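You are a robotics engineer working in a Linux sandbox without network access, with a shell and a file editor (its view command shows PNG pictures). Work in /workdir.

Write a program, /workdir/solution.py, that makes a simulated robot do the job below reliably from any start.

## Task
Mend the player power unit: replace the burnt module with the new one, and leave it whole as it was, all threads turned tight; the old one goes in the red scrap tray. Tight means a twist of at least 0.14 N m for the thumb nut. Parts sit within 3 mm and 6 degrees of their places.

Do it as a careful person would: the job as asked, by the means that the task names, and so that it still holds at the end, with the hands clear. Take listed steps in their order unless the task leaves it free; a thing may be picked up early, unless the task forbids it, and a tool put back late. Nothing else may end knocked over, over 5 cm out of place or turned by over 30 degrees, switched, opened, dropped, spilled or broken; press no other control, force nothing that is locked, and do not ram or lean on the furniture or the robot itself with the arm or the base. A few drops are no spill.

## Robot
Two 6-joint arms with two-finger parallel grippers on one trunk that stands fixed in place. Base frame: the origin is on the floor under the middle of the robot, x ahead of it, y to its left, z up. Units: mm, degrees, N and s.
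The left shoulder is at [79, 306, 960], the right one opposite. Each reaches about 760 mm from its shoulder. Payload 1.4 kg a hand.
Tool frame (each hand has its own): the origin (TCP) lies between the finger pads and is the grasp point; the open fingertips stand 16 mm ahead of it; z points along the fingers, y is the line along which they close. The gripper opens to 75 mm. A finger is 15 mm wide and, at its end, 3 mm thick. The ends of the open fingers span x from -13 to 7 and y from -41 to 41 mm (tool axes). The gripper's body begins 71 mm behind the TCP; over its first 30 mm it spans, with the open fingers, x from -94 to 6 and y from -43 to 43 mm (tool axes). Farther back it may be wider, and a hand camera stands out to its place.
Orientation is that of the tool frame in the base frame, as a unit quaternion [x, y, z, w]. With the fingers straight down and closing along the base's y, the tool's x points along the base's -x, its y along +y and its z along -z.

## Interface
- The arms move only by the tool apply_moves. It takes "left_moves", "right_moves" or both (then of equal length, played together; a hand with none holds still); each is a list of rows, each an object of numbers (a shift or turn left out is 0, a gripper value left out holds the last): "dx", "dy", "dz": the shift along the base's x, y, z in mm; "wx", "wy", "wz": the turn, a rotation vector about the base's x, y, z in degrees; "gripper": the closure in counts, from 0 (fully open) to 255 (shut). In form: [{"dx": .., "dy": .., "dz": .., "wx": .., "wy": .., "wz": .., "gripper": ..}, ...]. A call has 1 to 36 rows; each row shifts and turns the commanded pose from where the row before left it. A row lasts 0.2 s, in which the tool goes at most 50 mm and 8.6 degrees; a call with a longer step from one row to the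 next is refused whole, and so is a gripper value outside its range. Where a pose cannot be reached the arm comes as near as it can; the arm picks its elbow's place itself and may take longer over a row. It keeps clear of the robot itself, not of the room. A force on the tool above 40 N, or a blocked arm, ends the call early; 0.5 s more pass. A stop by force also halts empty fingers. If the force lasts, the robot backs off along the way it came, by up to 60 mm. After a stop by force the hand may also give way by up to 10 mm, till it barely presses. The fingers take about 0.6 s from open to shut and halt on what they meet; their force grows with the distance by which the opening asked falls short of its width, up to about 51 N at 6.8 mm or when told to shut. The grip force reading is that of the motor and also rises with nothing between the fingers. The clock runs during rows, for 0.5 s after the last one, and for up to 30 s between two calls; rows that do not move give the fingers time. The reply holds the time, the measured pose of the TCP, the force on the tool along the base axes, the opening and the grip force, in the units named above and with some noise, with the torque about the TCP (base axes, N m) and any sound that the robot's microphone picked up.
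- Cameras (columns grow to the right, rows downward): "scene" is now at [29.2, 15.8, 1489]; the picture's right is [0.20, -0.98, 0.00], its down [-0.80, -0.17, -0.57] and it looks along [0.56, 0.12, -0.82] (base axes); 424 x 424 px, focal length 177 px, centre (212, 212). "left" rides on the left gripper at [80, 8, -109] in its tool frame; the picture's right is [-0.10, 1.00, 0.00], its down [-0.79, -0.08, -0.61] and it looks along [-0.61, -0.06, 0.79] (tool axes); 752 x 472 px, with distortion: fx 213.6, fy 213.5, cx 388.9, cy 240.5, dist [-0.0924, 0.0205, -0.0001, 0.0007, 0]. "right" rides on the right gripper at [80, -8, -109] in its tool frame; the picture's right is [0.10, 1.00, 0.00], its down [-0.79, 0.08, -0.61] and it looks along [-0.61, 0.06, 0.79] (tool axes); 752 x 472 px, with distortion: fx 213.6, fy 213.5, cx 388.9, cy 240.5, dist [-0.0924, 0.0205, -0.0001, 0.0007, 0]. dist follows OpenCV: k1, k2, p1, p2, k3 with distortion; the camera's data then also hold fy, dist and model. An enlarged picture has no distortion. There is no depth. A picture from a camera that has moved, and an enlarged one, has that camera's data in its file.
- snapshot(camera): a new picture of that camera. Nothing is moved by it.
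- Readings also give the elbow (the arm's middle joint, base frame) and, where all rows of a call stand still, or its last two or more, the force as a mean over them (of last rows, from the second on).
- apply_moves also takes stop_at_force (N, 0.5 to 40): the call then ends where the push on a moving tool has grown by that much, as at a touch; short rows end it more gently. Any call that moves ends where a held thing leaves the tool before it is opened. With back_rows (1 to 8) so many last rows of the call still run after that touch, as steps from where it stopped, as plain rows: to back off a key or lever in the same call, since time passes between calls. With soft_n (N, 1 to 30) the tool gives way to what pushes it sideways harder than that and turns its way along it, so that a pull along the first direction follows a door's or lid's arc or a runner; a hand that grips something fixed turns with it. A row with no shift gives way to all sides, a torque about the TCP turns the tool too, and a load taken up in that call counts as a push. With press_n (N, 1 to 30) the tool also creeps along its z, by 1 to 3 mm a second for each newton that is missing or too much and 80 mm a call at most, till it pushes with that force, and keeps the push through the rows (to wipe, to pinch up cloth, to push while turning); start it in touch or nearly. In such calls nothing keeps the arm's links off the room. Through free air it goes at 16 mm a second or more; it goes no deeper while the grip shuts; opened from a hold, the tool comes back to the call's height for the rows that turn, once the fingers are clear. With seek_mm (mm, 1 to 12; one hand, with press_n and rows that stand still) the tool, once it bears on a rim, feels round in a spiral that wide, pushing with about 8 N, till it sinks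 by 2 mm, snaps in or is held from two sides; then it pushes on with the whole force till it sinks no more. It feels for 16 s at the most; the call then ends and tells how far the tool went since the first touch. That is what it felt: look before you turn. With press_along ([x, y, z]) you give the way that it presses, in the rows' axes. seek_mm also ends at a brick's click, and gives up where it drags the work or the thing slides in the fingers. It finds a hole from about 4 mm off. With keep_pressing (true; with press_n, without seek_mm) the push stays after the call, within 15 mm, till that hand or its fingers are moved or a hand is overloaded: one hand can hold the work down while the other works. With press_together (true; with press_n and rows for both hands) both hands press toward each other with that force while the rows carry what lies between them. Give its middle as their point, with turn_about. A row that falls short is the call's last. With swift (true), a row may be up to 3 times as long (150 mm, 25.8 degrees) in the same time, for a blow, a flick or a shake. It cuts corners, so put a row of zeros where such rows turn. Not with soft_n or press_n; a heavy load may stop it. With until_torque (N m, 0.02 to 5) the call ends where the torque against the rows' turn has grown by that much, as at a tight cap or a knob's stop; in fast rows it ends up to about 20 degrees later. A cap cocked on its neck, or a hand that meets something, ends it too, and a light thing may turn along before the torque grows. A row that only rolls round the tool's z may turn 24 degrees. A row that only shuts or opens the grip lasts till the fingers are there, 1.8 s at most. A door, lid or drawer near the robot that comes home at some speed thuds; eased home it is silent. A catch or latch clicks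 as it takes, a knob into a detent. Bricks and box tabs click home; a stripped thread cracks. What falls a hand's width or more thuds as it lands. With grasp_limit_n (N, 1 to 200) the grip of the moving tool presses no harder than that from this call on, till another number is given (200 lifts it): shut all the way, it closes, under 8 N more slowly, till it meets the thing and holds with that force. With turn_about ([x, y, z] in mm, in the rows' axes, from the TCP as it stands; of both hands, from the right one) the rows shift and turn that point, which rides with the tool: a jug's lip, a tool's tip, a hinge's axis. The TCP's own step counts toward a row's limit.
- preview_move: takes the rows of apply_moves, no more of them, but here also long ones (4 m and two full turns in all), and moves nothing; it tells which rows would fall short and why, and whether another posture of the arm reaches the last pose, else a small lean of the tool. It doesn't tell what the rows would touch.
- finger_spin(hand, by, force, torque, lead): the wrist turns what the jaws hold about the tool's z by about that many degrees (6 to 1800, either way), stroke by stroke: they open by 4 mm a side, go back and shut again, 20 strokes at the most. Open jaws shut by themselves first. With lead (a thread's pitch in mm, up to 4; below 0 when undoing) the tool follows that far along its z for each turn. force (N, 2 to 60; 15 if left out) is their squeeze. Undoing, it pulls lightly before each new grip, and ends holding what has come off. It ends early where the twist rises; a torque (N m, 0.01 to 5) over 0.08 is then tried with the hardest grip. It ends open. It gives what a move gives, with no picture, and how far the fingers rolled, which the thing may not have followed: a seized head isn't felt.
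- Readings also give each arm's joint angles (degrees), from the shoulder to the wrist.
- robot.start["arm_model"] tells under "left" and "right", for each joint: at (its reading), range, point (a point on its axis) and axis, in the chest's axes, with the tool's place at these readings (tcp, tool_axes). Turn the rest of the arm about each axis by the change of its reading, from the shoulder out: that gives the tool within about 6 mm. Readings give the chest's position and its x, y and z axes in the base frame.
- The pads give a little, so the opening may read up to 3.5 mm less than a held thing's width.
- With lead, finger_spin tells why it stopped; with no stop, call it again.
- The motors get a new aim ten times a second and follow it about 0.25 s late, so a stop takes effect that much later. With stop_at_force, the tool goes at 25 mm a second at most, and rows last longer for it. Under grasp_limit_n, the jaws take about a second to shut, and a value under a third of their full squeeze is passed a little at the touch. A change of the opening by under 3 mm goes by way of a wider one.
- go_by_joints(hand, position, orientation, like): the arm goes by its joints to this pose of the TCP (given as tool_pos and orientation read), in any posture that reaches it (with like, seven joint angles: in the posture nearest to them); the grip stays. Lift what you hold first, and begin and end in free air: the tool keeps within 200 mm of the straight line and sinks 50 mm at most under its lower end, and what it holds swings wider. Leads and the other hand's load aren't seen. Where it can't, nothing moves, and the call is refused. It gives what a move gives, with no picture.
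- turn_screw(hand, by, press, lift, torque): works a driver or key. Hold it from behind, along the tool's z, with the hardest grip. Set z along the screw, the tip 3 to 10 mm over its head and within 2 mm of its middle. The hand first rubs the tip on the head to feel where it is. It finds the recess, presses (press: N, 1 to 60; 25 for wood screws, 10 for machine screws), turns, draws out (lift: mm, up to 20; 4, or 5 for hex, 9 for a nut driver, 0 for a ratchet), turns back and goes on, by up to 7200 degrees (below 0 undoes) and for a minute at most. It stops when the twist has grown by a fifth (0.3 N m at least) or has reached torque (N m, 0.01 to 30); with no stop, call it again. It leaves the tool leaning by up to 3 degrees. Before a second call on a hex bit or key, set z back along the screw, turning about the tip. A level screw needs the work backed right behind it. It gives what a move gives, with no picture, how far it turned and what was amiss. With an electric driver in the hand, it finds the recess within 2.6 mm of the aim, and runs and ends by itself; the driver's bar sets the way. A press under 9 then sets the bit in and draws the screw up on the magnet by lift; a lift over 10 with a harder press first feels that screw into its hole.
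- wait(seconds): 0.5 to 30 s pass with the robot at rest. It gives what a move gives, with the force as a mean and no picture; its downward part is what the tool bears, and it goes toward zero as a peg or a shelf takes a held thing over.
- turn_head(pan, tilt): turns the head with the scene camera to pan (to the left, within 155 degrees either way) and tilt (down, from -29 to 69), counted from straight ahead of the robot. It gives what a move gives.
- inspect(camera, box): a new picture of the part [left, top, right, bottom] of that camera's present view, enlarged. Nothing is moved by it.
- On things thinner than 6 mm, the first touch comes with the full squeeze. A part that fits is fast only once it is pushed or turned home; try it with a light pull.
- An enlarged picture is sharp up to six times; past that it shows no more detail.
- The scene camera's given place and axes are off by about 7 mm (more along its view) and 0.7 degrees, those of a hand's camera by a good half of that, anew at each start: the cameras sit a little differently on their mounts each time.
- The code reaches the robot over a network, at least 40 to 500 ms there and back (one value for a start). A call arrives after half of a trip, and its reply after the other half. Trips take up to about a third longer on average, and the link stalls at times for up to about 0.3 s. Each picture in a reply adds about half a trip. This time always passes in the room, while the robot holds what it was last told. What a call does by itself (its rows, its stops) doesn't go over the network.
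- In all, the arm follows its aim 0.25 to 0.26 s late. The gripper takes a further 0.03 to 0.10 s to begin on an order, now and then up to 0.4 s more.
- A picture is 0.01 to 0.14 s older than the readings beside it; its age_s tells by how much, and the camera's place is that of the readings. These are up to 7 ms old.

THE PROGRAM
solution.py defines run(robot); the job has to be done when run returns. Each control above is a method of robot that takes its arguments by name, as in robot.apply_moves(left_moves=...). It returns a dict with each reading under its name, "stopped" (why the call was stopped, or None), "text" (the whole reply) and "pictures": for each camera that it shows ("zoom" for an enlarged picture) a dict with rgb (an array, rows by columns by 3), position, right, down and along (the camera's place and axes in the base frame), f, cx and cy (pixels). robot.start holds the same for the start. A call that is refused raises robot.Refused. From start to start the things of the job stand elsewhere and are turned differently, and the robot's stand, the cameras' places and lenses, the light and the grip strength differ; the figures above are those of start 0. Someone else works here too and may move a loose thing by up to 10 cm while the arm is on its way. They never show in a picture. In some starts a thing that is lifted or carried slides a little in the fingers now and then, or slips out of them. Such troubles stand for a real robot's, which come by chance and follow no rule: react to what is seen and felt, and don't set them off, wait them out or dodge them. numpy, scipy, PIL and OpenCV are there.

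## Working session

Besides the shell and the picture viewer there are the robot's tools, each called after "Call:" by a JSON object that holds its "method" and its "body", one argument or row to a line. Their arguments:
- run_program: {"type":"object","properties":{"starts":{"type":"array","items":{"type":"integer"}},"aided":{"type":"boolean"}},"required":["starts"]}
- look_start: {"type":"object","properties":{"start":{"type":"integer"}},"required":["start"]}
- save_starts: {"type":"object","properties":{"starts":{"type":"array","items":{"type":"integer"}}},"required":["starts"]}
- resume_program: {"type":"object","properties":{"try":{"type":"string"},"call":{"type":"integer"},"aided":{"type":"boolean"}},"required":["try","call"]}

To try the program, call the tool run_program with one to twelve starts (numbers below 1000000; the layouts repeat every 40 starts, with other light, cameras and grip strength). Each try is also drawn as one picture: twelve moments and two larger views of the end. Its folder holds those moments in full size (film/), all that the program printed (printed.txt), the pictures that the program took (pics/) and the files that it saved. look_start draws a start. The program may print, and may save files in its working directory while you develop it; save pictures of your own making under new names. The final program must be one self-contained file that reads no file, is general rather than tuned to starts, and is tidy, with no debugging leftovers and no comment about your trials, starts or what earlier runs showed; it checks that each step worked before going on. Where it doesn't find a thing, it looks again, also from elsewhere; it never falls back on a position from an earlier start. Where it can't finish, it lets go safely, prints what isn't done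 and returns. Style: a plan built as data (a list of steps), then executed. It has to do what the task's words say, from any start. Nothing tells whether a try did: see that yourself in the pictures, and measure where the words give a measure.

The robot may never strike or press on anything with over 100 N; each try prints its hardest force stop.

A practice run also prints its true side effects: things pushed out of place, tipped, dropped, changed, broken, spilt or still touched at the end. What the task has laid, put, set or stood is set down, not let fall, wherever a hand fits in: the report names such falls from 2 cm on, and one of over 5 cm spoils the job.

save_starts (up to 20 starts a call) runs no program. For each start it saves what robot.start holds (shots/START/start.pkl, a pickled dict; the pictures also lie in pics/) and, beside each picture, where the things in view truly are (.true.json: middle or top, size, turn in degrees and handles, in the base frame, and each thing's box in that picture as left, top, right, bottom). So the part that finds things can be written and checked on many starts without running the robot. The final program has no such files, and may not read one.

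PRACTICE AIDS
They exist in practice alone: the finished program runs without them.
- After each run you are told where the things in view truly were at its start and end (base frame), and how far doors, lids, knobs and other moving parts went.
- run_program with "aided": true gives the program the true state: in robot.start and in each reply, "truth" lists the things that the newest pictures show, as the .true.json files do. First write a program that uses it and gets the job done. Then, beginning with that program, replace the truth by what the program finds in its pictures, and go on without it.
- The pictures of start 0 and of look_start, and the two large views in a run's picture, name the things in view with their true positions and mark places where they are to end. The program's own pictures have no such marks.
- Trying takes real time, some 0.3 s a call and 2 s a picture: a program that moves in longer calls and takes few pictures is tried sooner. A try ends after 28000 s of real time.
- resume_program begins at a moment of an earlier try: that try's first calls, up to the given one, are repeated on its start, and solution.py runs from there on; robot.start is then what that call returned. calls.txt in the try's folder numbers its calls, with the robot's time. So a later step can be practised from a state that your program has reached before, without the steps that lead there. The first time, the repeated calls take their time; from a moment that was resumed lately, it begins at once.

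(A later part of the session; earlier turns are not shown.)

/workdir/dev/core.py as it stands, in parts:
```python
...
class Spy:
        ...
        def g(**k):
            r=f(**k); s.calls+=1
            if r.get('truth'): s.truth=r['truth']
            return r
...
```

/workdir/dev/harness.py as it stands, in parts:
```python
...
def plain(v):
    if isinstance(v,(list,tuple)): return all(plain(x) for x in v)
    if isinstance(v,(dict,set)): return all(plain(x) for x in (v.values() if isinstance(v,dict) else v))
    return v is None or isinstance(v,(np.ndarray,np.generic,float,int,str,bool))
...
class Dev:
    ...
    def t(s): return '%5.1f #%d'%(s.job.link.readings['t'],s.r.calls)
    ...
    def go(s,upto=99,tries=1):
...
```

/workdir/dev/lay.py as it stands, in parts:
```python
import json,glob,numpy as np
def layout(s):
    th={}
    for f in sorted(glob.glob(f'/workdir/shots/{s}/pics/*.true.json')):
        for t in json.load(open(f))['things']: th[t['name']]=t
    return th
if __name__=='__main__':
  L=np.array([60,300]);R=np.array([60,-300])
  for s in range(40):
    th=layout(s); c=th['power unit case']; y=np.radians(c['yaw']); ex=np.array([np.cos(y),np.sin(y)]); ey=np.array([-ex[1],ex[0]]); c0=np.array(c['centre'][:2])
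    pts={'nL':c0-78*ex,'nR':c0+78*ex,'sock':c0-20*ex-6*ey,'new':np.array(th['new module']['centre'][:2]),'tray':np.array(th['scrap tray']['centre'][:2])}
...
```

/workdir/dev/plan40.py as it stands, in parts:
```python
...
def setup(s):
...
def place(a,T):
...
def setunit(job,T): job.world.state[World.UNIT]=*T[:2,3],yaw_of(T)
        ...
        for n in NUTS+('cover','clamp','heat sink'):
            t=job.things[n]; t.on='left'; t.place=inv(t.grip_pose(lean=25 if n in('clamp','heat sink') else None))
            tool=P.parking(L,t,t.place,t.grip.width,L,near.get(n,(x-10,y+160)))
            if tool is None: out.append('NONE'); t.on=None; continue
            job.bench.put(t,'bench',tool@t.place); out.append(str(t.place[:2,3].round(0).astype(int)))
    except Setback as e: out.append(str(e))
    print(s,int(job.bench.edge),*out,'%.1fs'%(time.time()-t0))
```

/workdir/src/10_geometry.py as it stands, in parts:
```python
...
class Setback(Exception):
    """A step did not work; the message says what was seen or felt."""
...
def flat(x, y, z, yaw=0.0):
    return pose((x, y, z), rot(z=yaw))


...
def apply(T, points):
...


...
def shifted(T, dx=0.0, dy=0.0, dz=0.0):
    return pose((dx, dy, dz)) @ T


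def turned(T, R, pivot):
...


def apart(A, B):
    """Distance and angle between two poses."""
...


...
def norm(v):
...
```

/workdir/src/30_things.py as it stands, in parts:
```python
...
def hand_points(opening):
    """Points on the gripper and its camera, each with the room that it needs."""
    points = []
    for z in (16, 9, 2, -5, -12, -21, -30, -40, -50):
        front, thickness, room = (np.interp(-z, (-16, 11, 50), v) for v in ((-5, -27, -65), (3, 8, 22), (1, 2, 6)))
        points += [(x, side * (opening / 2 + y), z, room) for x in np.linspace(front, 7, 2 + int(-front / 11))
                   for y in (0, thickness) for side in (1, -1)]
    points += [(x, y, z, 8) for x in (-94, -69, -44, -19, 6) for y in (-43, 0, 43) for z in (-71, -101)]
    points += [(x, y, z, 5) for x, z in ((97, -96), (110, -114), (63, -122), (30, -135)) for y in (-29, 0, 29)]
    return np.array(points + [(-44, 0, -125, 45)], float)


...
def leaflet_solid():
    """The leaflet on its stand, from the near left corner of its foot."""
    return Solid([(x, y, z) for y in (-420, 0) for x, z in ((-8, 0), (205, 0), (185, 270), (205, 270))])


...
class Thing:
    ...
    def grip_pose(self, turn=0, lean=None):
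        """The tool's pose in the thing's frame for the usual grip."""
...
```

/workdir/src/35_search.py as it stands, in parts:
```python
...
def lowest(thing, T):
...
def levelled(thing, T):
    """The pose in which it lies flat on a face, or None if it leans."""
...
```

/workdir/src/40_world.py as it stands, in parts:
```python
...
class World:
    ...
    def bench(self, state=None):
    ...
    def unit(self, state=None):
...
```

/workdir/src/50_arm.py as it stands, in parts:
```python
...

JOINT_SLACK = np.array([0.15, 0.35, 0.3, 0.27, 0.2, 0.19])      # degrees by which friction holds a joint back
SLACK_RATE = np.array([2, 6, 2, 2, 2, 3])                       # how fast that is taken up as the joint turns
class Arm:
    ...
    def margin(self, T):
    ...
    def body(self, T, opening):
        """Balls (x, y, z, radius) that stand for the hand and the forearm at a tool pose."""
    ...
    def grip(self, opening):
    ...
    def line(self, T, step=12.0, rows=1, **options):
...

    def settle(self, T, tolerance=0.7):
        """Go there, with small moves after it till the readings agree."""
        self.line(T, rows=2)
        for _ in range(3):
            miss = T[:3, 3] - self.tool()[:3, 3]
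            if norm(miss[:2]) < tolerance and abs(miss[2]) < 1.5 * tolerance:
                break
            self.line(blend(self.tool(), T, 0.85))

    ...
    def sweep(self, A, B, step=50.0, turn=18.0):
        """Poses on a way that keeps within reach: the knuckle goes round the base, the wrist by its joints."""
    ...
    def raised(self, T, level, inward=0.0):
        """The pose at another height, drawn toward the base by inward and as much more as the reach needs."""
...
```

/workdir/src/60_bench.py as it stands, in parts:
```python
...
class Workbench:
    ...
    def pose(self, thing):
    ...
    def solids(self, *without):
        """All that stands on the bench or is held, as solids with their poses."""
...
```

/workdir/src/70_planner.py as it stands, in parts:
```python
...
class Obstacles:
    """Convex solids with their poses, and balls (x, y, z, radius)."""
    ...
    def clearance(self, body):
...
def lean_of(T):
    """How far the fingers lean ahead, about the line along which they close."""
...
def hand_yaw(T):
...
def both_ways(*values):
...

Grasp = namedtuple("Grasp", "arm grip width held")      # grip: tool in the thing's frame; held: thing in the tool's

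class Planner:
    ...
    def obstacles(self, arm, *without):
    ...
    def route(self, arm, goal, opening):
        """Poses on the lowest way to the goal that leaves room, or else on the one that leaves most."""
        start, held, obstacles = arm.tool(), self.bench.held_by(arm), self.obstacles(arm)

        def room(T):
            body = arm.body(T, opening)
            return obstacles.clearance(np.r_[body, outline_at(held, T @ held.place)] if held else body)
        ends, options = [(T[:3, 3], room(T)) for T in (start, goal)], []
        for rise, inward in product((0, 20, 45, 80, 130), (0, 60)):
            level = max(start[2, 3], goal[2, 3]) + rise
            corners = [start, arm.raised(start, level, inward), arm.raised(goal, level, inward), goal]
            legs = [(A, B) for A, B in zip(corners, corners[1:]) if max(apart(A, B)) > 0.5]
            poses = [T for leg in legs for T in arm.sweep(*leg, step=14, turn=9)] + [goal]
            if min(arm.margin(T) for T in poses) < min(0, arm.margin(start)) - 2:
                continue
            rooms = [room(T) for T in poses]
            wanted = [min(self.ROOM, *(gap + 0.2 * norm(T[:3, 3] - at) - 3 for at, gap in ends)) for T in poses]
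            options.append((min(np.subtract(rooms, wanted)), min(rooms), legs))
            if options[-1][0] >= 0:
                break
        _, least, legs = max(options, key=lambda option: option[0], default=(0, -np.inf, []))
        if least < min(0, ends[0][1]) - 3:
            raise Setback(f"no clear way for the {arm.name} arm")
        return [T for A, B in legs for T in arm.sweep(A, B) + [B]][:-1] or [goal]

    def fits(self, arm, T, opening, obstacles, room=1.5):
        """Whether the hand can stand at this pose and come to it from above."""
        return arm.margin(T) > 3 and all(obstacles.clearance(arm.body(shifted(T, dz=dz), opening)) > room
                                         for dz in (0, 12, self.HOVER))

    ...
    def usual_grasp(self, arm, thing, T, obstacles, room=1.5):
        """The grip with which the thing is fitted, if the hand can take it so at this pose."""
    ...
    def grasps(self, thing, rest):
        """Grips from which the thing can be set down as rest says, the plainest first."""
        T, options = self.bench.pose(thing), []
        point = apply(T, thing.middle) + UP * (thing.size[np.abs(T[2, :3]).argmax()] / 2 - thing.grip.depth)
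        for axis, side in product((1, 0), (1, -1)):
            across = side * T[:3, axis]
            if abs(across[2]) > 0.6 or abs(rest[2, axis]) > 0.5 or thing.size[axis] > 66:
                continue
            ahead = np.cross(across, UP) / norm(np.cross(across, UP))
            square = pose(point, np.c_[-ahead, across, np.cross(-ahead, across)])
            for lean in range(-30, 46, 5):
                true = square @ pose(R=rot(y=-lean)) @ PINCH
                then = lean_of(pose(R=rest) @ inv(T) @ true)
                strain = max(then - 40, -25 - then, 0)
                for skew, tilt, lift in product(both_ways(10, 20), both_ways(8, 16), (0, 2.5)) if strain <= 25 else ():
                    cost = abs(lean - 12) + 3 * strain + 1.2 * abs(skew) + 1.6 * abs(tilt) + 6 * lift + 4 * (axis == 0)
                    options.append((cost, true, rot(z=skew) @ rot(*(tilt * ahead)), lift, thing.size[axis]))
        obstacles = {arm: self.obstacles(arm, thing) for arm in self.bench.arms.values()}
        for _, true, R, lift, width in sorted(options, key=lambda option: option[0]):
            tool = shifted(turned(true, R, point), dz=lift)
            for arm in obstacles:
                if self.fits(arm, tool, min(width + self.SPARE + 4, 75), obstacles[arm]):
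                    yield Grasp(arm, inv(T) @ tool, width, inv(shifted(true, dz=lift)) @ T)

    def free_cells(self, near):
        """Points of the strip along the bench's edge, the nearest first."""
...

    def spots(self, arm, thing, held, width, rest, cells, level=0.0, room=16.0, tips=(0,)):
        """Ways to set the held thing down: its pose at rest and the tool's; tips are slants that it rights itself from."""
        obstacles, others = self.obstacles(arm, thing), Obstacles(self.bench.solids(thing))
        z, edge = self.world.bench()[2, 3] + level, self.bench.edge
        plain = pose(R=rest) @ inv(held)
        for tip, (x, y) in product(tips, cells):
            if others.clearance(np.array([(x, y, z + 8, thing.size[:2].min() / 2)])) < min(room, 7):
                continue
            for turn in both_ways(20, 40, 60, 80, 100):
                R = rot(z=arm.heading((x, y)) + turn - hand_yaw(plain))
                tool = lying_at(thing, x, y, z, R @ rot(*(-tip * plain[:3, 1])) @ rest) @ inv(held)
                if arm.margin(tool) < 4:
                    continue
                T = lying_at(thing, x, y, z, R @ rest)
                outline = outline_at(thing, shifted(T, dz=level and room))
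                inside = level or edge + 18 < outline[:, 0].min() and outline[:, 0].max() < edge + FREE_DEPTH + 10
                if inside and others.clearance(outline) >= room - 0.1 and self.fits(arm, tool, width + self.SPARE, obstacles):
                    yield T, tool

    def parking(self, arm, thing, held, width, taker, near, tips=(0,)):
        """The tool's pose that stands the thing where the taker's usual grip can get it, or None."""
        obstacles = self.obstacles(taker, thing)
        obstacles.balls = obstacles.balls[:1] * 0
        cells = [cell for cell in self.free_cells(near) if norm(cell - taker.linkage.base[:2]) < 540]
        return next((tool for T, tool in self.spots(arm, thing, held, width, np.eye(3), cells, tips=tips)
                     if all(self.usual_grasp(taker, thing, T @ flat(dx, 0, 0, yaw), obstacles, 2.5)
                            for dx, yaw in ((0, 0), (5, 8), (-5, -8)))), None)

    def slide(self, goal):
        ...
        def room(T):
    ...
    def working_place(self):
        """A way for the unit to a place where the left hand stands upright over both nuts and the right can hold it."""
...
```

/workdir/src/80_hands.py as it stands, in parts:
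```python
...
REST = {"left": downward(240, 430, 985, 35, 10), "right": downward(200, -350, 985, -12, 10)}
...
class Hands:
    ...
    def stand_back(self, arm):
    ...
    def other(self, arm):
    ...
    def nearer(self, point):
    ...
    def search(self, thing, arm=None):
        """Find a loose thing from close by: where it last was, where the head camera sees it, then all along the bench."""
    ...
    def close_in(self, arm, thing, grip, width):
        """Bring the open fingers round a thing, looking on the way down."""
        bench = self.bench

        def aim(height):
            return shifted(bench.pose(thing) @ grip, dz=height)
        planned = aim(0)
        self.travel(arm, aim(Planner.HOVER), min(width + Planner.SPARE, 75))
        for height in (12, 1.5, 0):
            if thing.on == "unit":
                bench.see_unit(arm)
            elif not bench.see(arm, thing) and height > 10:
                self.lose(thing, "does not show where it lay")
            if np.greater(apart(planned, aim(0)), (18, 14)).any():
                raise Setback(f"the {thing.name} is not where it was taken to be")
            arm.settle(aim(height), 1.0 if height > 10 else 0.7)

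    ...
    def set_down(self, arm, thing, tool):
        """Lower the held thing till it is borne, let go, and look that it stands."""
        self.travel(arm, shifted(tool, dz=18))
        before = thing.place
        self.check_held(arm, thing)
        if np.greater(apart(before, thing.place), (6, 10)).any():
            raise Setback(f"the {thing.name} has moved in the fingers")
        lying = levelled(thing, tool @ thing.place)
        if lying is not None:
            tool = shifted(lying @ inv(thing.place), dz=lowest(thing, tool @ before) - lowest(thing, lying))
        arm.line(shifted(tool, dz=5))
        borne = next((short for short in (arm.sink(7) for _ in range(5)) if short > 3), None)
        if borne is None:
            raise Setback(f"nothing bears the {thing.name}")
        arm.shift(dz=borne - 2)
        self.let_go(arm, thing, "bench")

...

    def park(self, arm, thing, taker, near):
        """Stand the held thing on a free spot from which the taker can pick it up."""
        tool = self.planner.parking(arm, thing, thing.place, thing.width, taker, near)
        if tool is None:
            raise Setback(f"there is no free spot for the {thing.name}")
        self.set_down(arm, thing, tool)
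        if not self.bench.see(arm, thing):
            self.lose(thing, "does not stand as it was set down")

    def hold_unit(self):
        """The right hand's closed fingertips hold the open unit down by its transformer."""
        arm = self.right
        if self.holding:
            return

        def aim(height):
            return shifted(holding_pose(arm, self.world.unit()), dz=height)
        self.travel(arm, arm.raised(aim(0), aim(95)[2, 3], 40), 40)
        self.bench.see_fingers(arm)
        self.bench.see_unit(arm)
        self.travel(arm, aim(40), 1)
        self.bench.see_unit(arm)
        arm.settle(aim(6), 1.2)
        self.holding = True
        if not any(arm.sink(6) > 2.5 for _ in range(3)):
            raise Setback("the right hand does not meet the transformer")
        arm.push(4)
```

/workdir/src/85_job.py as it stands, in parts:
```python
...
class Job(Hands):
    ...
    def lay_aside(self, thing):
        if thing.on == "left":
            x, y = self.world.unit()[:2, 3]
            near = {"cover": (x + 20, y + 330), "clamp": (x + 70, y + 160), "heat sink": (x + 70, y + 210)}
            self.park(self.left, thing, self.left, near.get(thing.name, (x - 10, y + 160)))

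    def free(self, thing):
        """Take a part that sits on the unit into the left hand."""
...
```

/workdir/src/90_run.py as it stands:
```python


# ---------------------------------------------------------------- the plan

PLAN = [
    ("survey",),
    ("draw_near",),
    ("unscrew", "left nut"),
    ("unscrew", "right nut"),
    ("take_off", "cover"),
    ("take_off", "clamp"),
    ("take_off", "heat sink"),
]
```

```bash
cd /workdir; python3 - <<'E'
def sub(f,a,b,n=1):
    s=open(f).read(); assert a in s,(f,a); open(f,'w').write(s.replace(a,b,n))
f='src/50_arm.py'
sub(f,'[0.15, 0.35, 0.3, 0.27, 0.2, 0.19])      #','[0.12, 0.28, 0.24, 0.22, 0.16, 0.15])    #')
sub(f,'''    def settle(self, T, tolerance=0.7):
        """Go there, with small moves after it till the readings agree."""
        self.line(T, rows=2)
        for _ in range(3):''','''    def settle(self, T, tolerance=1.2):
        """Go there, with small moves after it till the readings agree."""
        self.line(T, rows=2)
        for _ in range(3 if tolerance > 1 else 6):''')
f='src/70_planner.py'
sub(f,'''        for tip, (x, y) in product(tips, cells):
            if others.clearance(np.array([(x, y, z + 8, thing.size[:2].min() / 2)])) < min(room, 7):
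                continue
''','''        tips = [tip for tip in tips if -33 < lean_of(plain) + tip < 50 and abs(plain[2, 1]) < 0.35]
        cells = [(x, y) for x, y in cells if others.clearance(np.array([(x, y, z + 8, 0)])) > 6]
        for tip, (x, y) in product(tips, cells):
''')
sub(f,'''        obstacles = self.obstacles(taker, thing)
        obstacles.balls = obstacles.balls[:1] * 0
        cells = [cell for cell in self.free_cells(near) if norm(cell - taker.linkage.base[:2]) < 540]
        return next((tool for T, tool in self.spots(arm, thing, held, width, np.eye(3), cells, tips=tips)
                     if all(self.usual_grasp(taker, thing, T @ flat(dx, 0, 0, yaw), obstacles, 2.5)
                            for dx, yaw in ((0, 0), (5, 8), (-5, -8)))), None)
''','''        obstacles = Obstacles(self.bench.solids(thing) + [(self.bench.top, self.world.bench())])
        cells = [cell for cell in self.free_cells(near) if norm(cell - taker.linkage.base[:2]) < 540]
        return next((tool for room in (24, 12) for T, tool in self.spots(arm, thing, np.eye(3), cells, room=room)
                     if all(self.usual_grasp(taker, thing, T @ flat(dx, 0, 0, yaw), obstacles, 2.5)
                            for dx, yaw in ((0, 0), (5, 8), (-5, -8)))), None)

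    def halfway(self, arm, thing, taker):
        """The tool's pose that lays the thing as near to the taker as it can, upright or else on its side, or None."""
        cells = self.free_cells(taker.linkage.base[:2] + (380, 0))
        return next((tool for rest in RESTS for _, tool in self.spots(arm, thing, rest, cells)), None)

    def tray_spot(self, arm, thing):
        """The tool's pose that lays the held thing on the tray's floor, or None."""
        tray = self.bench.pose(self.bench.things["tray"])
        cells = apply(tray, sorted(product(both_ways(8, 16), both_ways(8, 16), [0]), key=norm))[:, :2]
        return next((tool for rest in RESTS for _, tool in self.spots(arm, thing, rest, cells, TRAY_FLOOR, 6)), None)
''')
sub(f,'def parking(self, arm, thing, held, width, taker, near, tips=(0,)):','def parking(self, arm, thing, taker, near):')
sub(f,'''    def spots(self, arm, thing, held, width, rest, cells, level=0.0, room=16.0, tips=(0,)):
        """Ways to set the held thing down: its pose at rest and the tool's; tips are slants that it rights itself from."""
''','''    def spots(self, arm, thing, rest, cells, level=0.0, room=16.0):
        """Ways to set the held thing down, as its pose at rest and the tool's; from a small slant it rights itself."""
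        held, width = thing.place, thing.width
''')
sub(f,'''tips = [tip for tip in tips if -33''','''tips = [tip for tip in both_ways(10, 20) if -33''')
sub(f,'''Grasp = namedtuple''','''RESTS = (np.eye(3), rot(x=90), rot(x=-90))              # upright, or on either long side
Grasp = namedtuple''')
f='src/80_hands.py'
sub(f,'''        lying = levelled(thing, tool @ thing.place)
        if lying is not None:
            tool = shifted(lying @ inv(thing.place), dz=lowest(thing, tool @ before) - lowest(thing, lying))
        arm.line(shifted(tool, dz=5))
''','''        arm.line(shifted(tool @ before @ inv(thing.place), dz=5))
''')
sub(f,'''arm.settle(aim(height), 1.0 if height > 10 else 0.7)''','''arm.settle(aim(height), 2 if height > 10 else 1.2)''')
sub(f,'''        for height in (12, 1.5, 0):''','''        for height in (12, 0):''')
s=open(f).read()
a=s.index('    def park('); b=s.index('    def hold_unit')
s=s[:a]+'''    def lay_down(self, arm, thing, tool):
        """Set the held thing down, if a spot was found for it, and look how it lies."""
        if tool is None:
            raise Setback(f"there is no free spot for the {thing.name}")
        self.set_down(arm, thing, tool)
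        if not self.bench.see(arm, thing):
            self.search(thing, arm)

    def hand_over(self, arm, thing, taker):
        """Lay the held thing where the taker gets a better grip on it."""
        x, y = self.world.unit()[:2, 3]
        tool = self.planner.parking(arm, thing, taker, (x, y + 200 if arm is taker is self.left else y - 170))
        self.lay_down(arm, thing, self.planner.halfway(arm, thing, taker) if tool is None else tool)

    def pick_up(self, thing, taker):
        """Take a thing from the bench: by the taker's usual grip if it can, else by any that brings it nearer to that."""
        if thing.on is None or thing.seen_by not in self.bench.arms:
            self.search(thing)
        T = self.bench.pose(thing)
        self.stand_back(self.other(taker))
        grasp = self.planner.usual_grasp(taker, thing, T, self.planner.obstacles(taker, thing))
        if grasp is None:
            self.stand_back(taker)
            grasp = next((grasp for rest in RESTS for grasp in self.planner.grasps(thing, rest)), None)
        if grasp is None:
            raise Setback(f"neither hand can get at the {thing.name}")
        self.pick(thing, grasp)

    def fetch(self, thing, taker):
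        """Get a thing into the taker's usual grip, by way of the bench as often as it takes."""
        for _ in range(8):
            arm = self.bench.arms.get(thing.on)
            if arm is None:
                self.pick_up(thing, taker)
            elif arm is taker and min(apart(inv(thing.place), thing.grip_pose(turn))[1] for turn in thing.turns) < 18:
                return
            else:
                self.hand_over(arm, thing, taker)
        raise Setback(f"the {thing.name} does not come into a good grip")

'''+s[b:]
s=s.replace('"""Lower the held thing till it is borne, let go, and look that it stands."""','"""Lower the held thing till it is borne, and let go."""')
open(f,'w').write(s)
f='src/85_job.py'
sub(f,'''            self.park(self.left, thing, self.left, near.get(thing.name, (x - 10, y + 160)))
''','''            near = near.get(thing.name, (x - 10, y + 160))
            self.lay_down(self.left, thing, self.planner.parking(self.left, thing, self.left, near))
''')
s=open(f).read()
s+='''
    def in_tray(self, thing):
        return thing.on == "bench" and (np.abs(apply(inv(self.bench.pose(self.things["tray"])) @ self.bench.pose(thing),
                                                     thing.middle)) < (36, 36, 22)).all()

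    def scrap(self, name):
        thing, tray = self.things[name], self.things["tray"]
        if thing.on == "unit":
            self.free(thing)
        self.stand_back(self.right)
        for _ in range(4):
            if thing.on is None:
                self.search(thing)
            if tray.on and self.in_tray(thing):
                return
            if thing.on == "bench":
                self.pick_up(thing, self.nearer(self.bench.pose(tray)[:3, 3]))
            arm = self.bench.arms[thing.on]
            self.search(tray, arm)
            tool = self.planner.tray_spot(arm, thing)
            if tool is None:
                self.hand_over(arm, thing, self.other(arm))
            else:
                self.lay_down(arm, thing, tool)
        raise Setback(f"the {thing.name} does not lie in the tray")

    def get(self, name):
        self.fetch(self.things[name], self.left)
'''
open(f,'w').write(s)
sub('src/90_run.py','''"heat sink"),
''','''"heat sink"),
    ("scrap", "burnt module"),
    ("get", "new module"),
''')
s=open('dev/plan40.py').read()
s=s.replace("t.place=inv(t.grip_pose(lean=25 if n in('clamp','heat sink') else None))","t.place=inv(t.grip_pose(lean=25 if n in('clamp','heat sink') else None)); t.width=t.grip.width").replace('P.parking(L,t,t.place,t.grip.width,L,','P.parking(L,t,L,').replace("; out.append(str(t.place[:2,3].round(0).astype(int)))","")
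s=s.replace("    except Setback",'''        t=job.things['burnt module']; t.on='left'; t.place=inv(t.grip_pose(lean=25)); t.width=20; tool=P.tray_spot(L,t); out=[]
        out.append('tray '+('NONE' if tool is None else '%.0f'%lean_of(tool))); t.on=None
        m=job.things['new module']; m.seen_by='left'
        job.stand_back=lambda a:place(a,REST[a.name])
        def pick(th,g):
            T=job.bench.pose(th)@g.grip; out.append('| %s pick w%d l%.0f'%(g.arm.name[0],g.width,lean_of(T))); P.route(g.arm,shifted(T,dz=32),g.width+14); place(g.arm,shifted(T,dz=16)); th.on,th.place,th.width=g.arm.name,g.held,g.width
        def lay(a,th,tool):
            if tool is None: raise Setback('no spot')
            P.route(a,shifted(tool,dz=18),th.width); T=tool@th.place; R=min(RESTS,key=lambda R:-(R[2]@T[2,:3])); ax=np.abs(T[2,:3]).argmax(); v=T[:3,ax]*np.sign(T[2,ax]); c=np.cross(v,UP)
            T=turned(T,rot(*(np.degrees(np.arcsin(norm(c)))*c/(norm(c)+1e-9))),apply(T,th.middle)); T=shifted(T,dz=750-lowest(th,T))
            job.bench.put(th,'bench',T); place(a,shifted(tool,dz=36)); out.append('put %s l%.0f'%(T[:2,3].round(0).astype(int),lean_of(tool)))
        job.pick,job.lay_down=pick,lay; job.fetch(m,L)
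    except Setback''')
open('dev/plan40.py','w').write(s)
E
cat > solution.py <<'E'
import sys; sys.path.insert(0,'/workdir/dev')
from harness import *
def run(robot):
    Dev(robot).go()
E
cd dev; python3 plan40.py | cut -c1-150
```

```text
0 390 tray 25 | r pick w20 l10 put [438  -9] l10 | l pick w20 l15 1.0s
1 240 tray 25 | r pick w32 l-5 no clear way for the right arm 0.8s
2 290 tray 35 | r pick w32 l10 put [428  53] l10 | l pick w20 l15 0.5s
3 390 tray 35 | l pick w32 l30 put [564 279] l30 | l pick w20 l15 0.9s
4 340 tray 25 | r pick w20 l15 no clear way for the right arm 0.7s
5 240 tray 25 | r pick w32 l10 no clear way for the right arm 0.7s
6 340 tray 25 | r pick w32 l40 put [442  63] l40 | l pick w20 l15 1.2s
7 390 tray 35 | l pick w20 l25 put [546 261] l25 | l pick w20 l15 0.8s
8 340 tray 25 | l pick w32 l25 put [424 437] l25 | l pick w20 l15 0.5s
9 340 tray 45 | r pick w20 l35 put [442  53] l35 | l pick w20 l15 1.7s
10 290 tray 25 | r pick w20 l10 put [410  63] l10 | l pick w20 l15 0.5s
11 290 tray 25 | r pick w32 l10 put [428  49] l10 | l pick w20 l15 1.2s
12 340 tray 45 | r pick w20 l10 put [424  53] l10 | l pick w20 l15 0.5s
13 390 tray 25 | r pick w32 l20 no clear way for the right arm 0.5s
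14 240 tray 25 | l pick w20 l15 0.3s
15 290 tray 25 | r pick w20 l10 put [374 167] l34 | l pick w20 l15 0.9s
16 390 tray 45 | r pick w20 l30 put [456  49] l30 | l pick w20 l15 1.0s
17 340 tray 35 | r pick w20 l10 put [424  49] l10 | l pick w20 l15 0.5s
18 340 tray 25 | l pick w20 l10 put [424 437] l10 | l pick w20 l15 0.7s
19 390 tray 25 | l pick w20 l10 put [546 293] l10 | l pick w20 l15 0.8s
20 340 tray 25 | r pick w20 l30 put [442  49] l30 | l pick w20 l15 0.8s
21 340 tray 25 | l pick w20 l20 put [424 437] l20 | l pick w20 l15 0.5s
22 340 tray 35 | r pick w20 l10 put [424  49] l10 | l pick w20 l15 0.5s
23 340 tray 25 | r pick w32 l-25 put [442  41] l-25 | l pick w20 l15 1.6s
24 340 tray 25 | l pick w20 l15 0.3s
25 290 tray 35 | r pick w32 l45 put [410  53] l-25 | l pick w20 l15 0.6s
26 340 tray 25 | r pick w32 l20 put [442  49] l20 | l pick w20 l15 0.5s
27 290 tray 25 | l pick w20 l15 0.4s
28 290 tray 25 | l pick w20 l15 0.2s
29 290 tray 25 | r pick w32 l30 no clear way for the right arm 0.6s
30 340 tray 45 | r pick w20 l10 put [424  53] l10 | l pick w20 l15 0.5s
31 240 tray 25 | r pick w20 l10 put [378  49] l10 | l pick w20 l15 0.7s
32 290 tray 25 | r pick w20 l10 put [410  63] l-16 | l pick w20 l15 0.6s
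33 390 tray 35 | r pick w20 l35 put [456  49] l35 | l pick w20 l15 0.6s
34 440 tray 35 | l pick w32 l45 put [524 347] l45 | l pick w20 l15 2.1s
35 290 tray 25 | l pick w20 l30 0.5s
36 440 tray 35 | l pick w20 l40 put [506 347] l40 | l pick w32 l10 put [578 347] l20 | l pick w20 l15 4.4s
37 390 tray 35 | r pick w20 l10 put [438  49] l10 | l pick w20 l15 0.6s
38 290 tray 25 | r pick w20 l10 no clear way for the right arm 1.1s
39 290 tray 25 | l pick w20 l15 0.3s
```

```bash
cd /workdir/dev; cat > t27.py <<'E'
from plan40 import *
for s in (1,4,5,13,29,38):
    job=setup(s); P=job.planner; setunit(job,P.working_place()[-1]); m=job.things['new module']; g=next(P.grasps(m,RESTS[0])); T=shifted(job.bench.pose(m)@g.grip,dz=32); a=g.arm; ob=P.obstacles(a)
    print(s,T[:3,3].round(0),'leaf',job.bench.leaflet[:2,3],'yaw %.0f lean %.0f'%(hand_yaw(T),lean_of(T)),'room %.1f'%ob.clearance(a.body(T,46)),'start room %.0f'%ob.clearance(a.body(a.tool(),46)))
    for inw in (0,60,140):
        c=[a.tool(),a.raised(a.tool(),985,inw),a.raised(T,985,inw),T]
        print('   ',inw,[(round(min(a.margin(X) for X in a.sweep(A,B,14,9))),round(min(ob.clearance(a.body(X,46)) for X in a.sweep(A,B,14,9)))) for A,B in zip(c,c[1:])])
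E
python3 t27.py
```

```text
1 [ 478. -114.  803.] leaf [ 282. -163.] yaw 143 lean -5 room 5.1 start room 168
    0 [(14, 168), (3, -25), (5, 2)]
    60 [(6, 172), (6, -5), (6, -11)]
    140 [(-10, 173), (-9, 47), (6, -24)]
4 [ 569. -167.  806.] leaf [ 382. -213.] yaw -0 lean 15 room 2.4 start room 218
    0 [(14, 218), (2, 20), (1, -9)]
    60 [(6, 218), (4, 23), (1, -9)]
    140 [(-10, 218), (-8, 70), (1, -13)]
5 [497. -91. 803.] leaf [ 282. -163.] yaw 136 lean 10 room 16.5 start room 168
    0 [(14, 168), (2, 8), (3, -10)]
    60 [(6, 172), (2, 12), (3, -10)]
    140 [(-10, 173), (-9, 30), (6, -19)]
13 [ 565. -106.  803.] leaf [ 432. -163.] yaw -2 lean 20 room 3.9 start room 218
    0 [(14, 218), (2, 48), (2, -6)]
    60 [(6, 218), (3, 51), (4, -6)]
    140 [(-10, 218), (-8, 110), (7, -12)]Traceback (most recent call last):
  File "/workdir/dev/t27.py", line 3, in <module>
    job=setup(s); P=job.planner; setunit(job,P.working_place()[-1]); m=job.things['new module']; g=next(P.grasps(m,RESTS[0])); T=shifted(job.bench.pose(m)@g.grip,dz=32); a=g.arm; ob=P.obstacles(a)
                                                                                                   ~~~~^^^^^^^^^^^^^^^^^^^^^^
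StopIteration
```

```bash
cd /workdir; python3 - <<'E'
def sub(f,a,b,n=1):
    s=open(f).read(); assert a in s,(f,a); open(f,'w').write(s.replace(a,b,n))
f='src/70_planner.py'
s=open(f).read()
a=s.index('        ends, options = [(T[:3, 3], room(T))'); b=s.index('    def fits(')
s=s[:a]+'''        ends = [(T[:3, 3], room(T)) for T in (start, goal)]

        def lack(A, B):
            """By how much the room on a leg falls short; near the ends less is asked."""
            poses = arm.sweep(A, B, step=14, turn=9)
            if min(map(arm.margin, poses)) < min(0, arm.margin(start)) - 2:
                return np.inf
            rooms = np.array([room(T) for T in poses])
            wanted = [min(self.ROOM, *(gap + 0.2 * norm(T[:3, 3] - at) - 3 for at, gap in ends)) for T in poses]
            return max(0, max(wanted - rooms)) if rooms.min() > min(0, ends[0][1]) - 3 else np.inf

        def gates(T, level):
            poses = [arm.raised(shifted(T, dy=aside), level, inward) for inward, aside in DETOURS]
            return sorted(((lack(T, gate), gate) for gate in poses), key=lambda option: option[0])[:4]

        def ways():
            for rise in (0, 20, 45, 80, 130):
                level = max(start[2, 3], goal[2, 3]) + rise
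                for (first, A), (last, B) in product(gates(start, level), gates(goal, level)):
                    if max(first, last) < best[0]:
                        yield max(first, lack(A, B), last), [start, A, B, goal]
        best = np.inf, None
        for way in ways():
            best = min(best, way, key=lambda option: option[0])
            if best[0] < 1:
                break
        if best[1] is None:
            raise Setback(f"no clear way for the {arm.name} arm")
        legs = [(A, B) for A, B in zip(best[1], best[1][1:]) if max(apart(A, B)) > 0.5]
        return [T for A, B in legs for T in arm.sweep(A, B) + [B]][:-1] or [goal]

'''+s[b:]
s=s.replace('RESTS = (','DETOURS = ((0, 0), (50, 0), (0, 60), (50, 60), (0, 120), (100, 120))    # toward the base, and to the left\nRESTS = (')
open(f,'w').write(s)
sub('src/30_things.py','for y in (-420, 0)','for y in (-430, 10)')
sub('src/80_hands.py','for turn in thing.turns) < 18','for turn in thing.turns) < 12')
E
cd dev; python3 plan40.py 1 2 4 5 6 9 11 13 20 23 25 26 29 31 33 35 38| cut -c1-150
```

```text
1 240 tray 25 | l pick w20 l40 put [324 491] l40 | l pick w20 l15 2.5s
2 290 tray 35 | r pick w32 l10 put [428  53] l10 | l pick w20 l15 0.8s
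4 340 tray 25 neither hand can get at the new module 1.4s
5 240 tray 25 | r pick w32 l10 no clear way for the right arm 0.8s
6 340 tray 25 | r pick w32 l45 put [442  63] l45 | l pick w20 l15 1.7s
9 340 tray 45 | r pick w20 l40 put [442  53] l40 | l pick w20 l15 2.5s
11 290 tray 25 | r pick w32 l10 put [428  49] l10 | l pick w20 l15 1.3s
13 390 tray 25 | r pick w32 l25 put [456  59] l25 | l pick w20 l15 1.3s
20 340 tray 25 | r pick w20 l35 put [442  49] l35 | l pick w20 l15 1.5s
23 340 tray 25 | l pick w20 l45 put [424 455] l45 | l pick w20 l15 3.5s
25 290 tray 35 | r pick w32 l45 put [410  53] l-25 | l pick w20 l15 1.3s
26 340 tray 25 | r pick w32 l20 put [442  49] l20 | l pick w20 l15 0.8s
29 290 tray 25 | r pick w32 l35 put [353 237] l35 | l pick w32 l-30 put [338 423] l40 | l pick w20 l15 2.7s
31 240 tray 25 | r pick w20 l10 put [378  49] l10 | l pick w20 l15 0.8s
33 390 tray 35 | r pick w20 l35 put [456  49] l35 | l pick w20 l15 0.8s
35 290 tray 25 | l pick w20 l30 put [356 401] l30 | l pick w20 l15 2.5s
38 290 tray 25 | l pick w32 l40 put [410 437] l40 | l pick w20 l15 2.8s
```

```bash
cd /workdir; python3 - <<'E'
def sub(f,a,b,n=1):
    s=open(f).read(); assert a in s,(f,a); open(f,'w').write(s.replace(a,b,n))
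f='src/30_things.py'
sub(f,'for y in (-430, 10) for x, z in ((-8, 0), (205, 0), (185, 270), (205, 270))','for y in (-425, 5) for x, z in ((-8, 0), (320, 0), (185, 270), (320, 270))')
sub(f,'on its stand, from','on its stand and the space behind it, from')
sub(f,'(x, y, z, 8) for x in (-94','(x, y, z, 5) for x in (-94')
f='src/70_planner.py'
sub(f,'both_ways(8, 16), (0, 2.5))','both_ways(6, 12), (0, 2, 4))')
sub(f,'''        for _, true, R, lift, width in sorted(options, key=lambda option: option[0]):
            tool = shifted(turned(true, R, point), dz=lift)
            for arm in obstacles:
                if self.fits(arm, tool, min(width + self.SPARE + 4, 75), obstacles[arm]):
''','''        options.sort(key=lambda option: option[0])
        for room, (_, true, R, lift, width) in product((1.5, -1), options):
            tool = shifted(turned(true, R, point), dz=lift)
            for arm in obstacles:
                if self.fits(arm, tool, min(width + self.SPARE, 75), obstacles[arm], room):
''')
E
cd dev; python3 plan40.py 1 2 4 5 6 9 11 13 20 23 25 26 29 31 33 35 38| cut -c1-150
```

```text
1 240 tray 25 | l pick w20 l40 put [324 491] l40 | l pick w20 l15 2.9s
2 290 tray 35 | r pick w20 l10 put [428  53] l10 | l pick w20 l15 0.8s
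4 340 tray 25 | r pick w20 l15 put [442  63] l15 | l pick w20 l15 1.4s
5 240 tray 25 | l pick w32 l30 put [324 383] l30 | l pick w20 l15 2.2s
6 340 tray 25 | r pick w32 l40 put [442  63] l40 | l pick w20 l15 1.4s
9 340 tray 45 | r pick w20 l35 put [442  53] l35 | l pick w20 l15 2.1s
11 290 tray 25 | r pick w32 l10 put [428  49] l10 | l pick w20 l15 1.2s
13 390 tray 25 | r pick w32 l25 put [456  59] l25 | l pick w20 l15 1.1s
20 340 tray 25 | r pick w20 l30 put [442  49] l30 | l pick w20 l15 1.2s
23 340 tray 25 | r pick w32 l25 put [442  59] l25 | l pick w20 l15 2.0s
25 290 tray 35 | r pick w32 l-30 put [410  53] l40 | l pick w20 l15 1.2s
26 340 tray 25 | r pick w32 l20 put [442  49] l20 | l pick w20 l15 0.9s
29 290 tray 25 | r pick w32 l30 put [353 219] l30 | l pick w32 l-30 put [338 423] l40 | l pick w20 l15 2.6s
31 240 tray 25 | r pick w20 l10 put [378  49] l10 | l pick w20 l15 1.0s
33 390 tray 35 | r pick w20 l35 put [456  49] l35 | l pick w20 l15 0.9s
35 290 tray 25 | l pick w20 l30 put [356 401] l30 | l pick w20 l15 2.5s
38 290 tray 25 | l pick w32 l40 put [410 437] l40 | l pick w20 l15 2.7s
```

Call:
{"method": "run_program", "body": {
  "starts": [0,25,4,34],
  "aided": true
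}}

```text
start 0: the program ran to its end; ended at 479 s after 259 calls; force stops 0; side effects: pu scrap was pushed out of place; pu burnt is still touched; picture: runs/027_start0/film.png
truly, at the start (base frame, mm): power unit case middle [528.0, 250.0, 780.0], turned -125.0 degrees; vented cover middle [528.0, 250.0, 793.0], turned -125.0 degrees; new module middle [508.0, -144.0, 757.0], turned 54.0 degrees; thumb nut middle [572.0, 314.0, 809.0], turned -125.0 degrees; thumb nut middle [484.0, 185.0, 809.0], turned -125.0 degrees; red scrap tray top [507.0, 42.0, 754.0], turned 117.0 degrees; scrap tray middle [507.0, 42.0, 760.0], turned 117.0 degrees; parts pad middle [615.0, -105.0, 754.0], turned -90.0 degrees
truly, at the end (base frame, mm): power unit case middle [468.0, 54.0, 790.0], turned -12.0 degrees; vented cover middle [490.0, 570.0, 777.0], turned -98.0 degrees; new module middle [508.0, -144.0, 757.0], turned 54.0 degrees; thumb nut middle [458.0, 389.0, 757.0], turned 69.0 degrees; thumb nut middle [458.0, 441.0, 757.0], turned 90.0 degrees; burnt module middle [447.0, 53.0, 783.0], turned -12.0 degrees; red scrap tray top [558.0, -75.0, 754.0], turned 97.0 degrees; scrap tray middle [558.0, -75.0, 760.0], turned 97.0 degrees; parts pad middle [636.0, -142.0, 754.0], turned -62.0 degrees; soldering iron middle [767.0, -205.0, 789.0], turned 0.0 degrees; solder reel middle [736.0, -278.0, 761.0], turned 0.0 degrees; iron stand middle [779.0, -205.0, 779.0], turned -90.0 degrees; player top cover middle [837.0, 30.0, 765.0], turned -95.0 degrees; cleaning dish middle [850.0, -132.0, 760.0], turned -90.0 degrees; power unit leaflet middle [539.0, -425.0, 883.0], turned -90.0 degrees; large cross screwdriver middle [774.0, 76.0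, 795.0], turned -178.0 degrees
truly, parts that move: tweezers leg turns from 0 (shut) to 4 (open) degrees: -0 at the start, -0 to -0 on the way, -0 at the end; meter dial turns from 0 (shut) to 180 (open) degrees: 90 at the start, 90 to 90 on the way, 90 at the end; pump release button slides from 0 (shut) to 2 (open) mm: -0 at the start, -0 to -0 on the way, -0 at the end; pump plunger slides from 0 (shut) to 36 (open) mm: -0 at the start, -0 to -0 on the way, -0 at the end; narrow ribbon cable turns from -12 (shut) to 80 (open) degrees: 2 at the start, 2 to 2 on the way, 2 at the end
step 7 ('scrap', 'burnt module') 477.4 #259 Setback('the burnt module does not show in the fingers')

start 25: the program ran to its end; ended at 303 s after 182 calls; force stops 0; side effects: none; picture: runs/027_start25/film.png
truly, at the start (base frame, mm): power unit case middle [414.0, 43.0, 780.0], turned -83.0 degrees; vented cover middle [414.0, 43.0, 793.0], turned -83.0 degrees; new module middle [542.0, -243.0, 760.0], turned -130.0 degrees; thumb nut middle [404.0, 121.0, 809.0], turned -83.0 degrees; thumb nut middle [424.0, -34.0, 809.0], turned -83.0 degrees; red scrap tray top [414.0, -193.0, 754.0], turned 51.0 degrees; scrap tray middle [414.0, -193.0, 760.0], turned 51.0 degrees; parts pad middle [514.0, -204.0, 754.0], turned -90.0 degrees
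truly, at the end (base frame, mm): power unit case middle [407.0, 225.0, 780.0], turned -96.0 degrees; heat sink middle [404.0, 246.0, 781.0], turned -96.0 degrees; vented cover middle [426.0, 554.0, 777.0], turned -55.0 degrees; new module middle [542.0, -243.0, 760.0], turned -130.0 degrees; heat sink clamp middle [404.0, 246.0, 789.0], turned -96.0 degrees; thumb nut middle [394.0, 395.0, 757.0], turned 72.0 degrees; thumb nut middle [427.0, 356.0, 757.0], turned 102.0 degrees; burnt module middle [404.0, 246.0, 771.0], turned -96.0 degrees; red scrap tray top [414.0, -193.0, 754.0], turned 51.0 degrees; player front panel middle [722.0, 22.0, 789.0], turned -5.0 degrees; steel rule middle [761.0, 128.0, 751.0], turned -172.0 degrees; scrap tray middle [414.0, -193.0, 760.0], turned 51.0 degrees; tweezers leg middle [764.0, 259.0, 755.0], turned to -0.0 degrees (shut 0.0, open 4.0); steel tweezers middle [753.0, 258.0, 751.0], turned -173.0 degrees; large cross screwdriver middle [674.0, -24.0, 795.0], turned -178.0 degrees; parts pad middle [514.0, -204.0, 754.0], turned -90.0 degrees
truly, parts that move: meter dial turns from 0 (shut) to 180 (open) degrees: 90 at the start, 90 to 90 on the way, 90 at the end; tweezers leg turns from 0 (shut) to 4 (open) degrees: -0 at the start, -0 to -0 on the way, -0 at the end; narrow ribbon cable turns from -12 (shut) to 80 (open) degrees: 2 at the start, 2 to 2 on the way, 2 at the end; pump release button slides from 0 (shut) to 2 (open) mm: -0 at the start, -0 to -0 on the way, -0 at the end; pump plunger slides from 0 (shut) to 36 (open) mm: -0 at the start, -0 to -0 on the way, -0 at the end; wide ribbon cable turns from -12 (shut) to 80 (open) degrees: -0 at the start, -0 to -0 on the way, -0 at the end
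step 5 ('take_off', 'clamp') 301.1 #182 Setback('the power unit does not show where it stood')

start 4: the program ran to its end; ended at 28 s after 14 calls; force stops 0; side effects: none; picture: runs/027_start4/film.png
truly, at the start (base frame, mm): power unit case middle [479.0, 111.0, 780.0], turned -123.0 degrees; heat sink middle [485.0, 131.0, 781.0], turned -123.0 degrees; vented cover middle [479.0, 111.0, 793.0], turned -123.0 degrees; new module middle [572.0, -168.0, 757.0], turned 180.0 degrees; thumb nut middle [522.0, 176.0, 809.0], turned -123.0 degrees; thumb nut middle [437.0, 46.0, 809.0], turned -123.0 degrees; red scrap tray top [467.0, -128.0, 754.0], turned -66.0 degrees; scrap tray middle [467.0, -128.0, 760.0], turned -66.0 degrees; parts pad middle [565.0, -105.0, 754.0], turned -90.0 degrees
truly, at the end (base frame, mm): power unit case middle [479.0, 111.0, 780.0], turned -123.0 degrees; heat sink middle [485.0, 131.0, 781.0], turned -123.0 degrees; vented cover middle [479.0, 111.0, 793.0], turned -123.0 degrees; new module middle [572.0, -168.0, 757.0], turned 180.0 degrees; heat sink clamp middle [485.0, 131.0, 789.0], turned -123.0 degrees; thumb nut middle [522.0, 176.0, 809.0], turned -123.0 degrees; thumb nut middle [437.0, 46.0, 809.0], turned -123.0 degrees; red scrap tray top [467.0, -128.0, 754.0], turned -66.0 degrees; scrap tray middle [467.0, -128.0, 760.0], turned -66.0 degrees; parts pad middle [565.0, -105.0, 754.0], turned -90.0 degrees; power unit leaflet middle [489.0, -425.0, 883.0], turned -90.0 degrees; player front panel middle [772.0, 122.0, 789.0], turned -5.0 degrees; large cross screwdriver middle [724.0, 76.0, 795.0], turned -178.0 degrees; player top cover middle [787.0, 30.0, 765.0], turned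 -95.0 degrees; soldering iron middle [718.0, -205.0, 789.0], turned 0.0 degrees; white vape middle [835.0, -2.0, 791.0], turned -76.0 degrees
step 1 ('draw_near',)  25.2 #14 Setback('the cover is not where it was taken to be')

start 34: the program ran to its end; ended at 279 s after 162 calls; force stops 0; side effects: none; picture: runs/027_start34/film.png
truly, at the start (base frame, mm): power unit case middle [521.0, 98.0, 780.0], turned -88.0 degrees; heat sink middle [515.0, 118.0, 781.0], turned -88.0 degrees; vented cover middle [521.0, 98.0, 793.0], turned -88.0 degrees; new module middle [651.0, 7.0, 757.0], turned 101.0 degrees; thumb nut middle [519.0, 176.0, 809.0], turned -88.0 degrees; thumb nut middle [523.0, 20.0, 809.0], turned -88.0 degrees; red scrap tray top [540.0, -75.0, 754.0], turned -90.0 degrees; scrap tray middle [540.0, -75.0, 760.0], turned -90.0 degrees; power unit leaflet middle [568.0, -359.0, 883.0], turned -92.0 degrees; parts pad middle [665.0, -55.0, 754.0], turned -90.0 degrees
truly, at the end (base frame, mm): power unit case middle [507.0, 226.0, 780.0], turned -96.0 degrees; heat sink middle [503.0, 246.0, 781.0], turned -96.0 degrees; vented cover middle [507.0, 226.0, 793.0], turned -96.0 degrees; new module middle [651.0, 7.0, 757.0], turned 101.0 degrees; thumb nut middle [504.0, 380.0, 757.0], turned 66.0 degrees; thumb nut middle [489.0, 359.0, 757.0], turned -113.0 degrees; red scrap tray top [540.0, -75.0, 754.0], turned -90.0 degrees; power unit leaflet middle [568.0, -359.0, 883.0], turned -92.0 degrees
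truly, parts that move: tweezers leg turns from 0 (shut) to 4 (open) degrees: -0 at the start, -0 to -0 on the way, -0 at the end
step 3 ('unscrew', 'right nut') 279.0 #162 Setback('the left arm stopped in row 17 (left hand): the held thing left the tool; the commanded pose is now the measured one')
```

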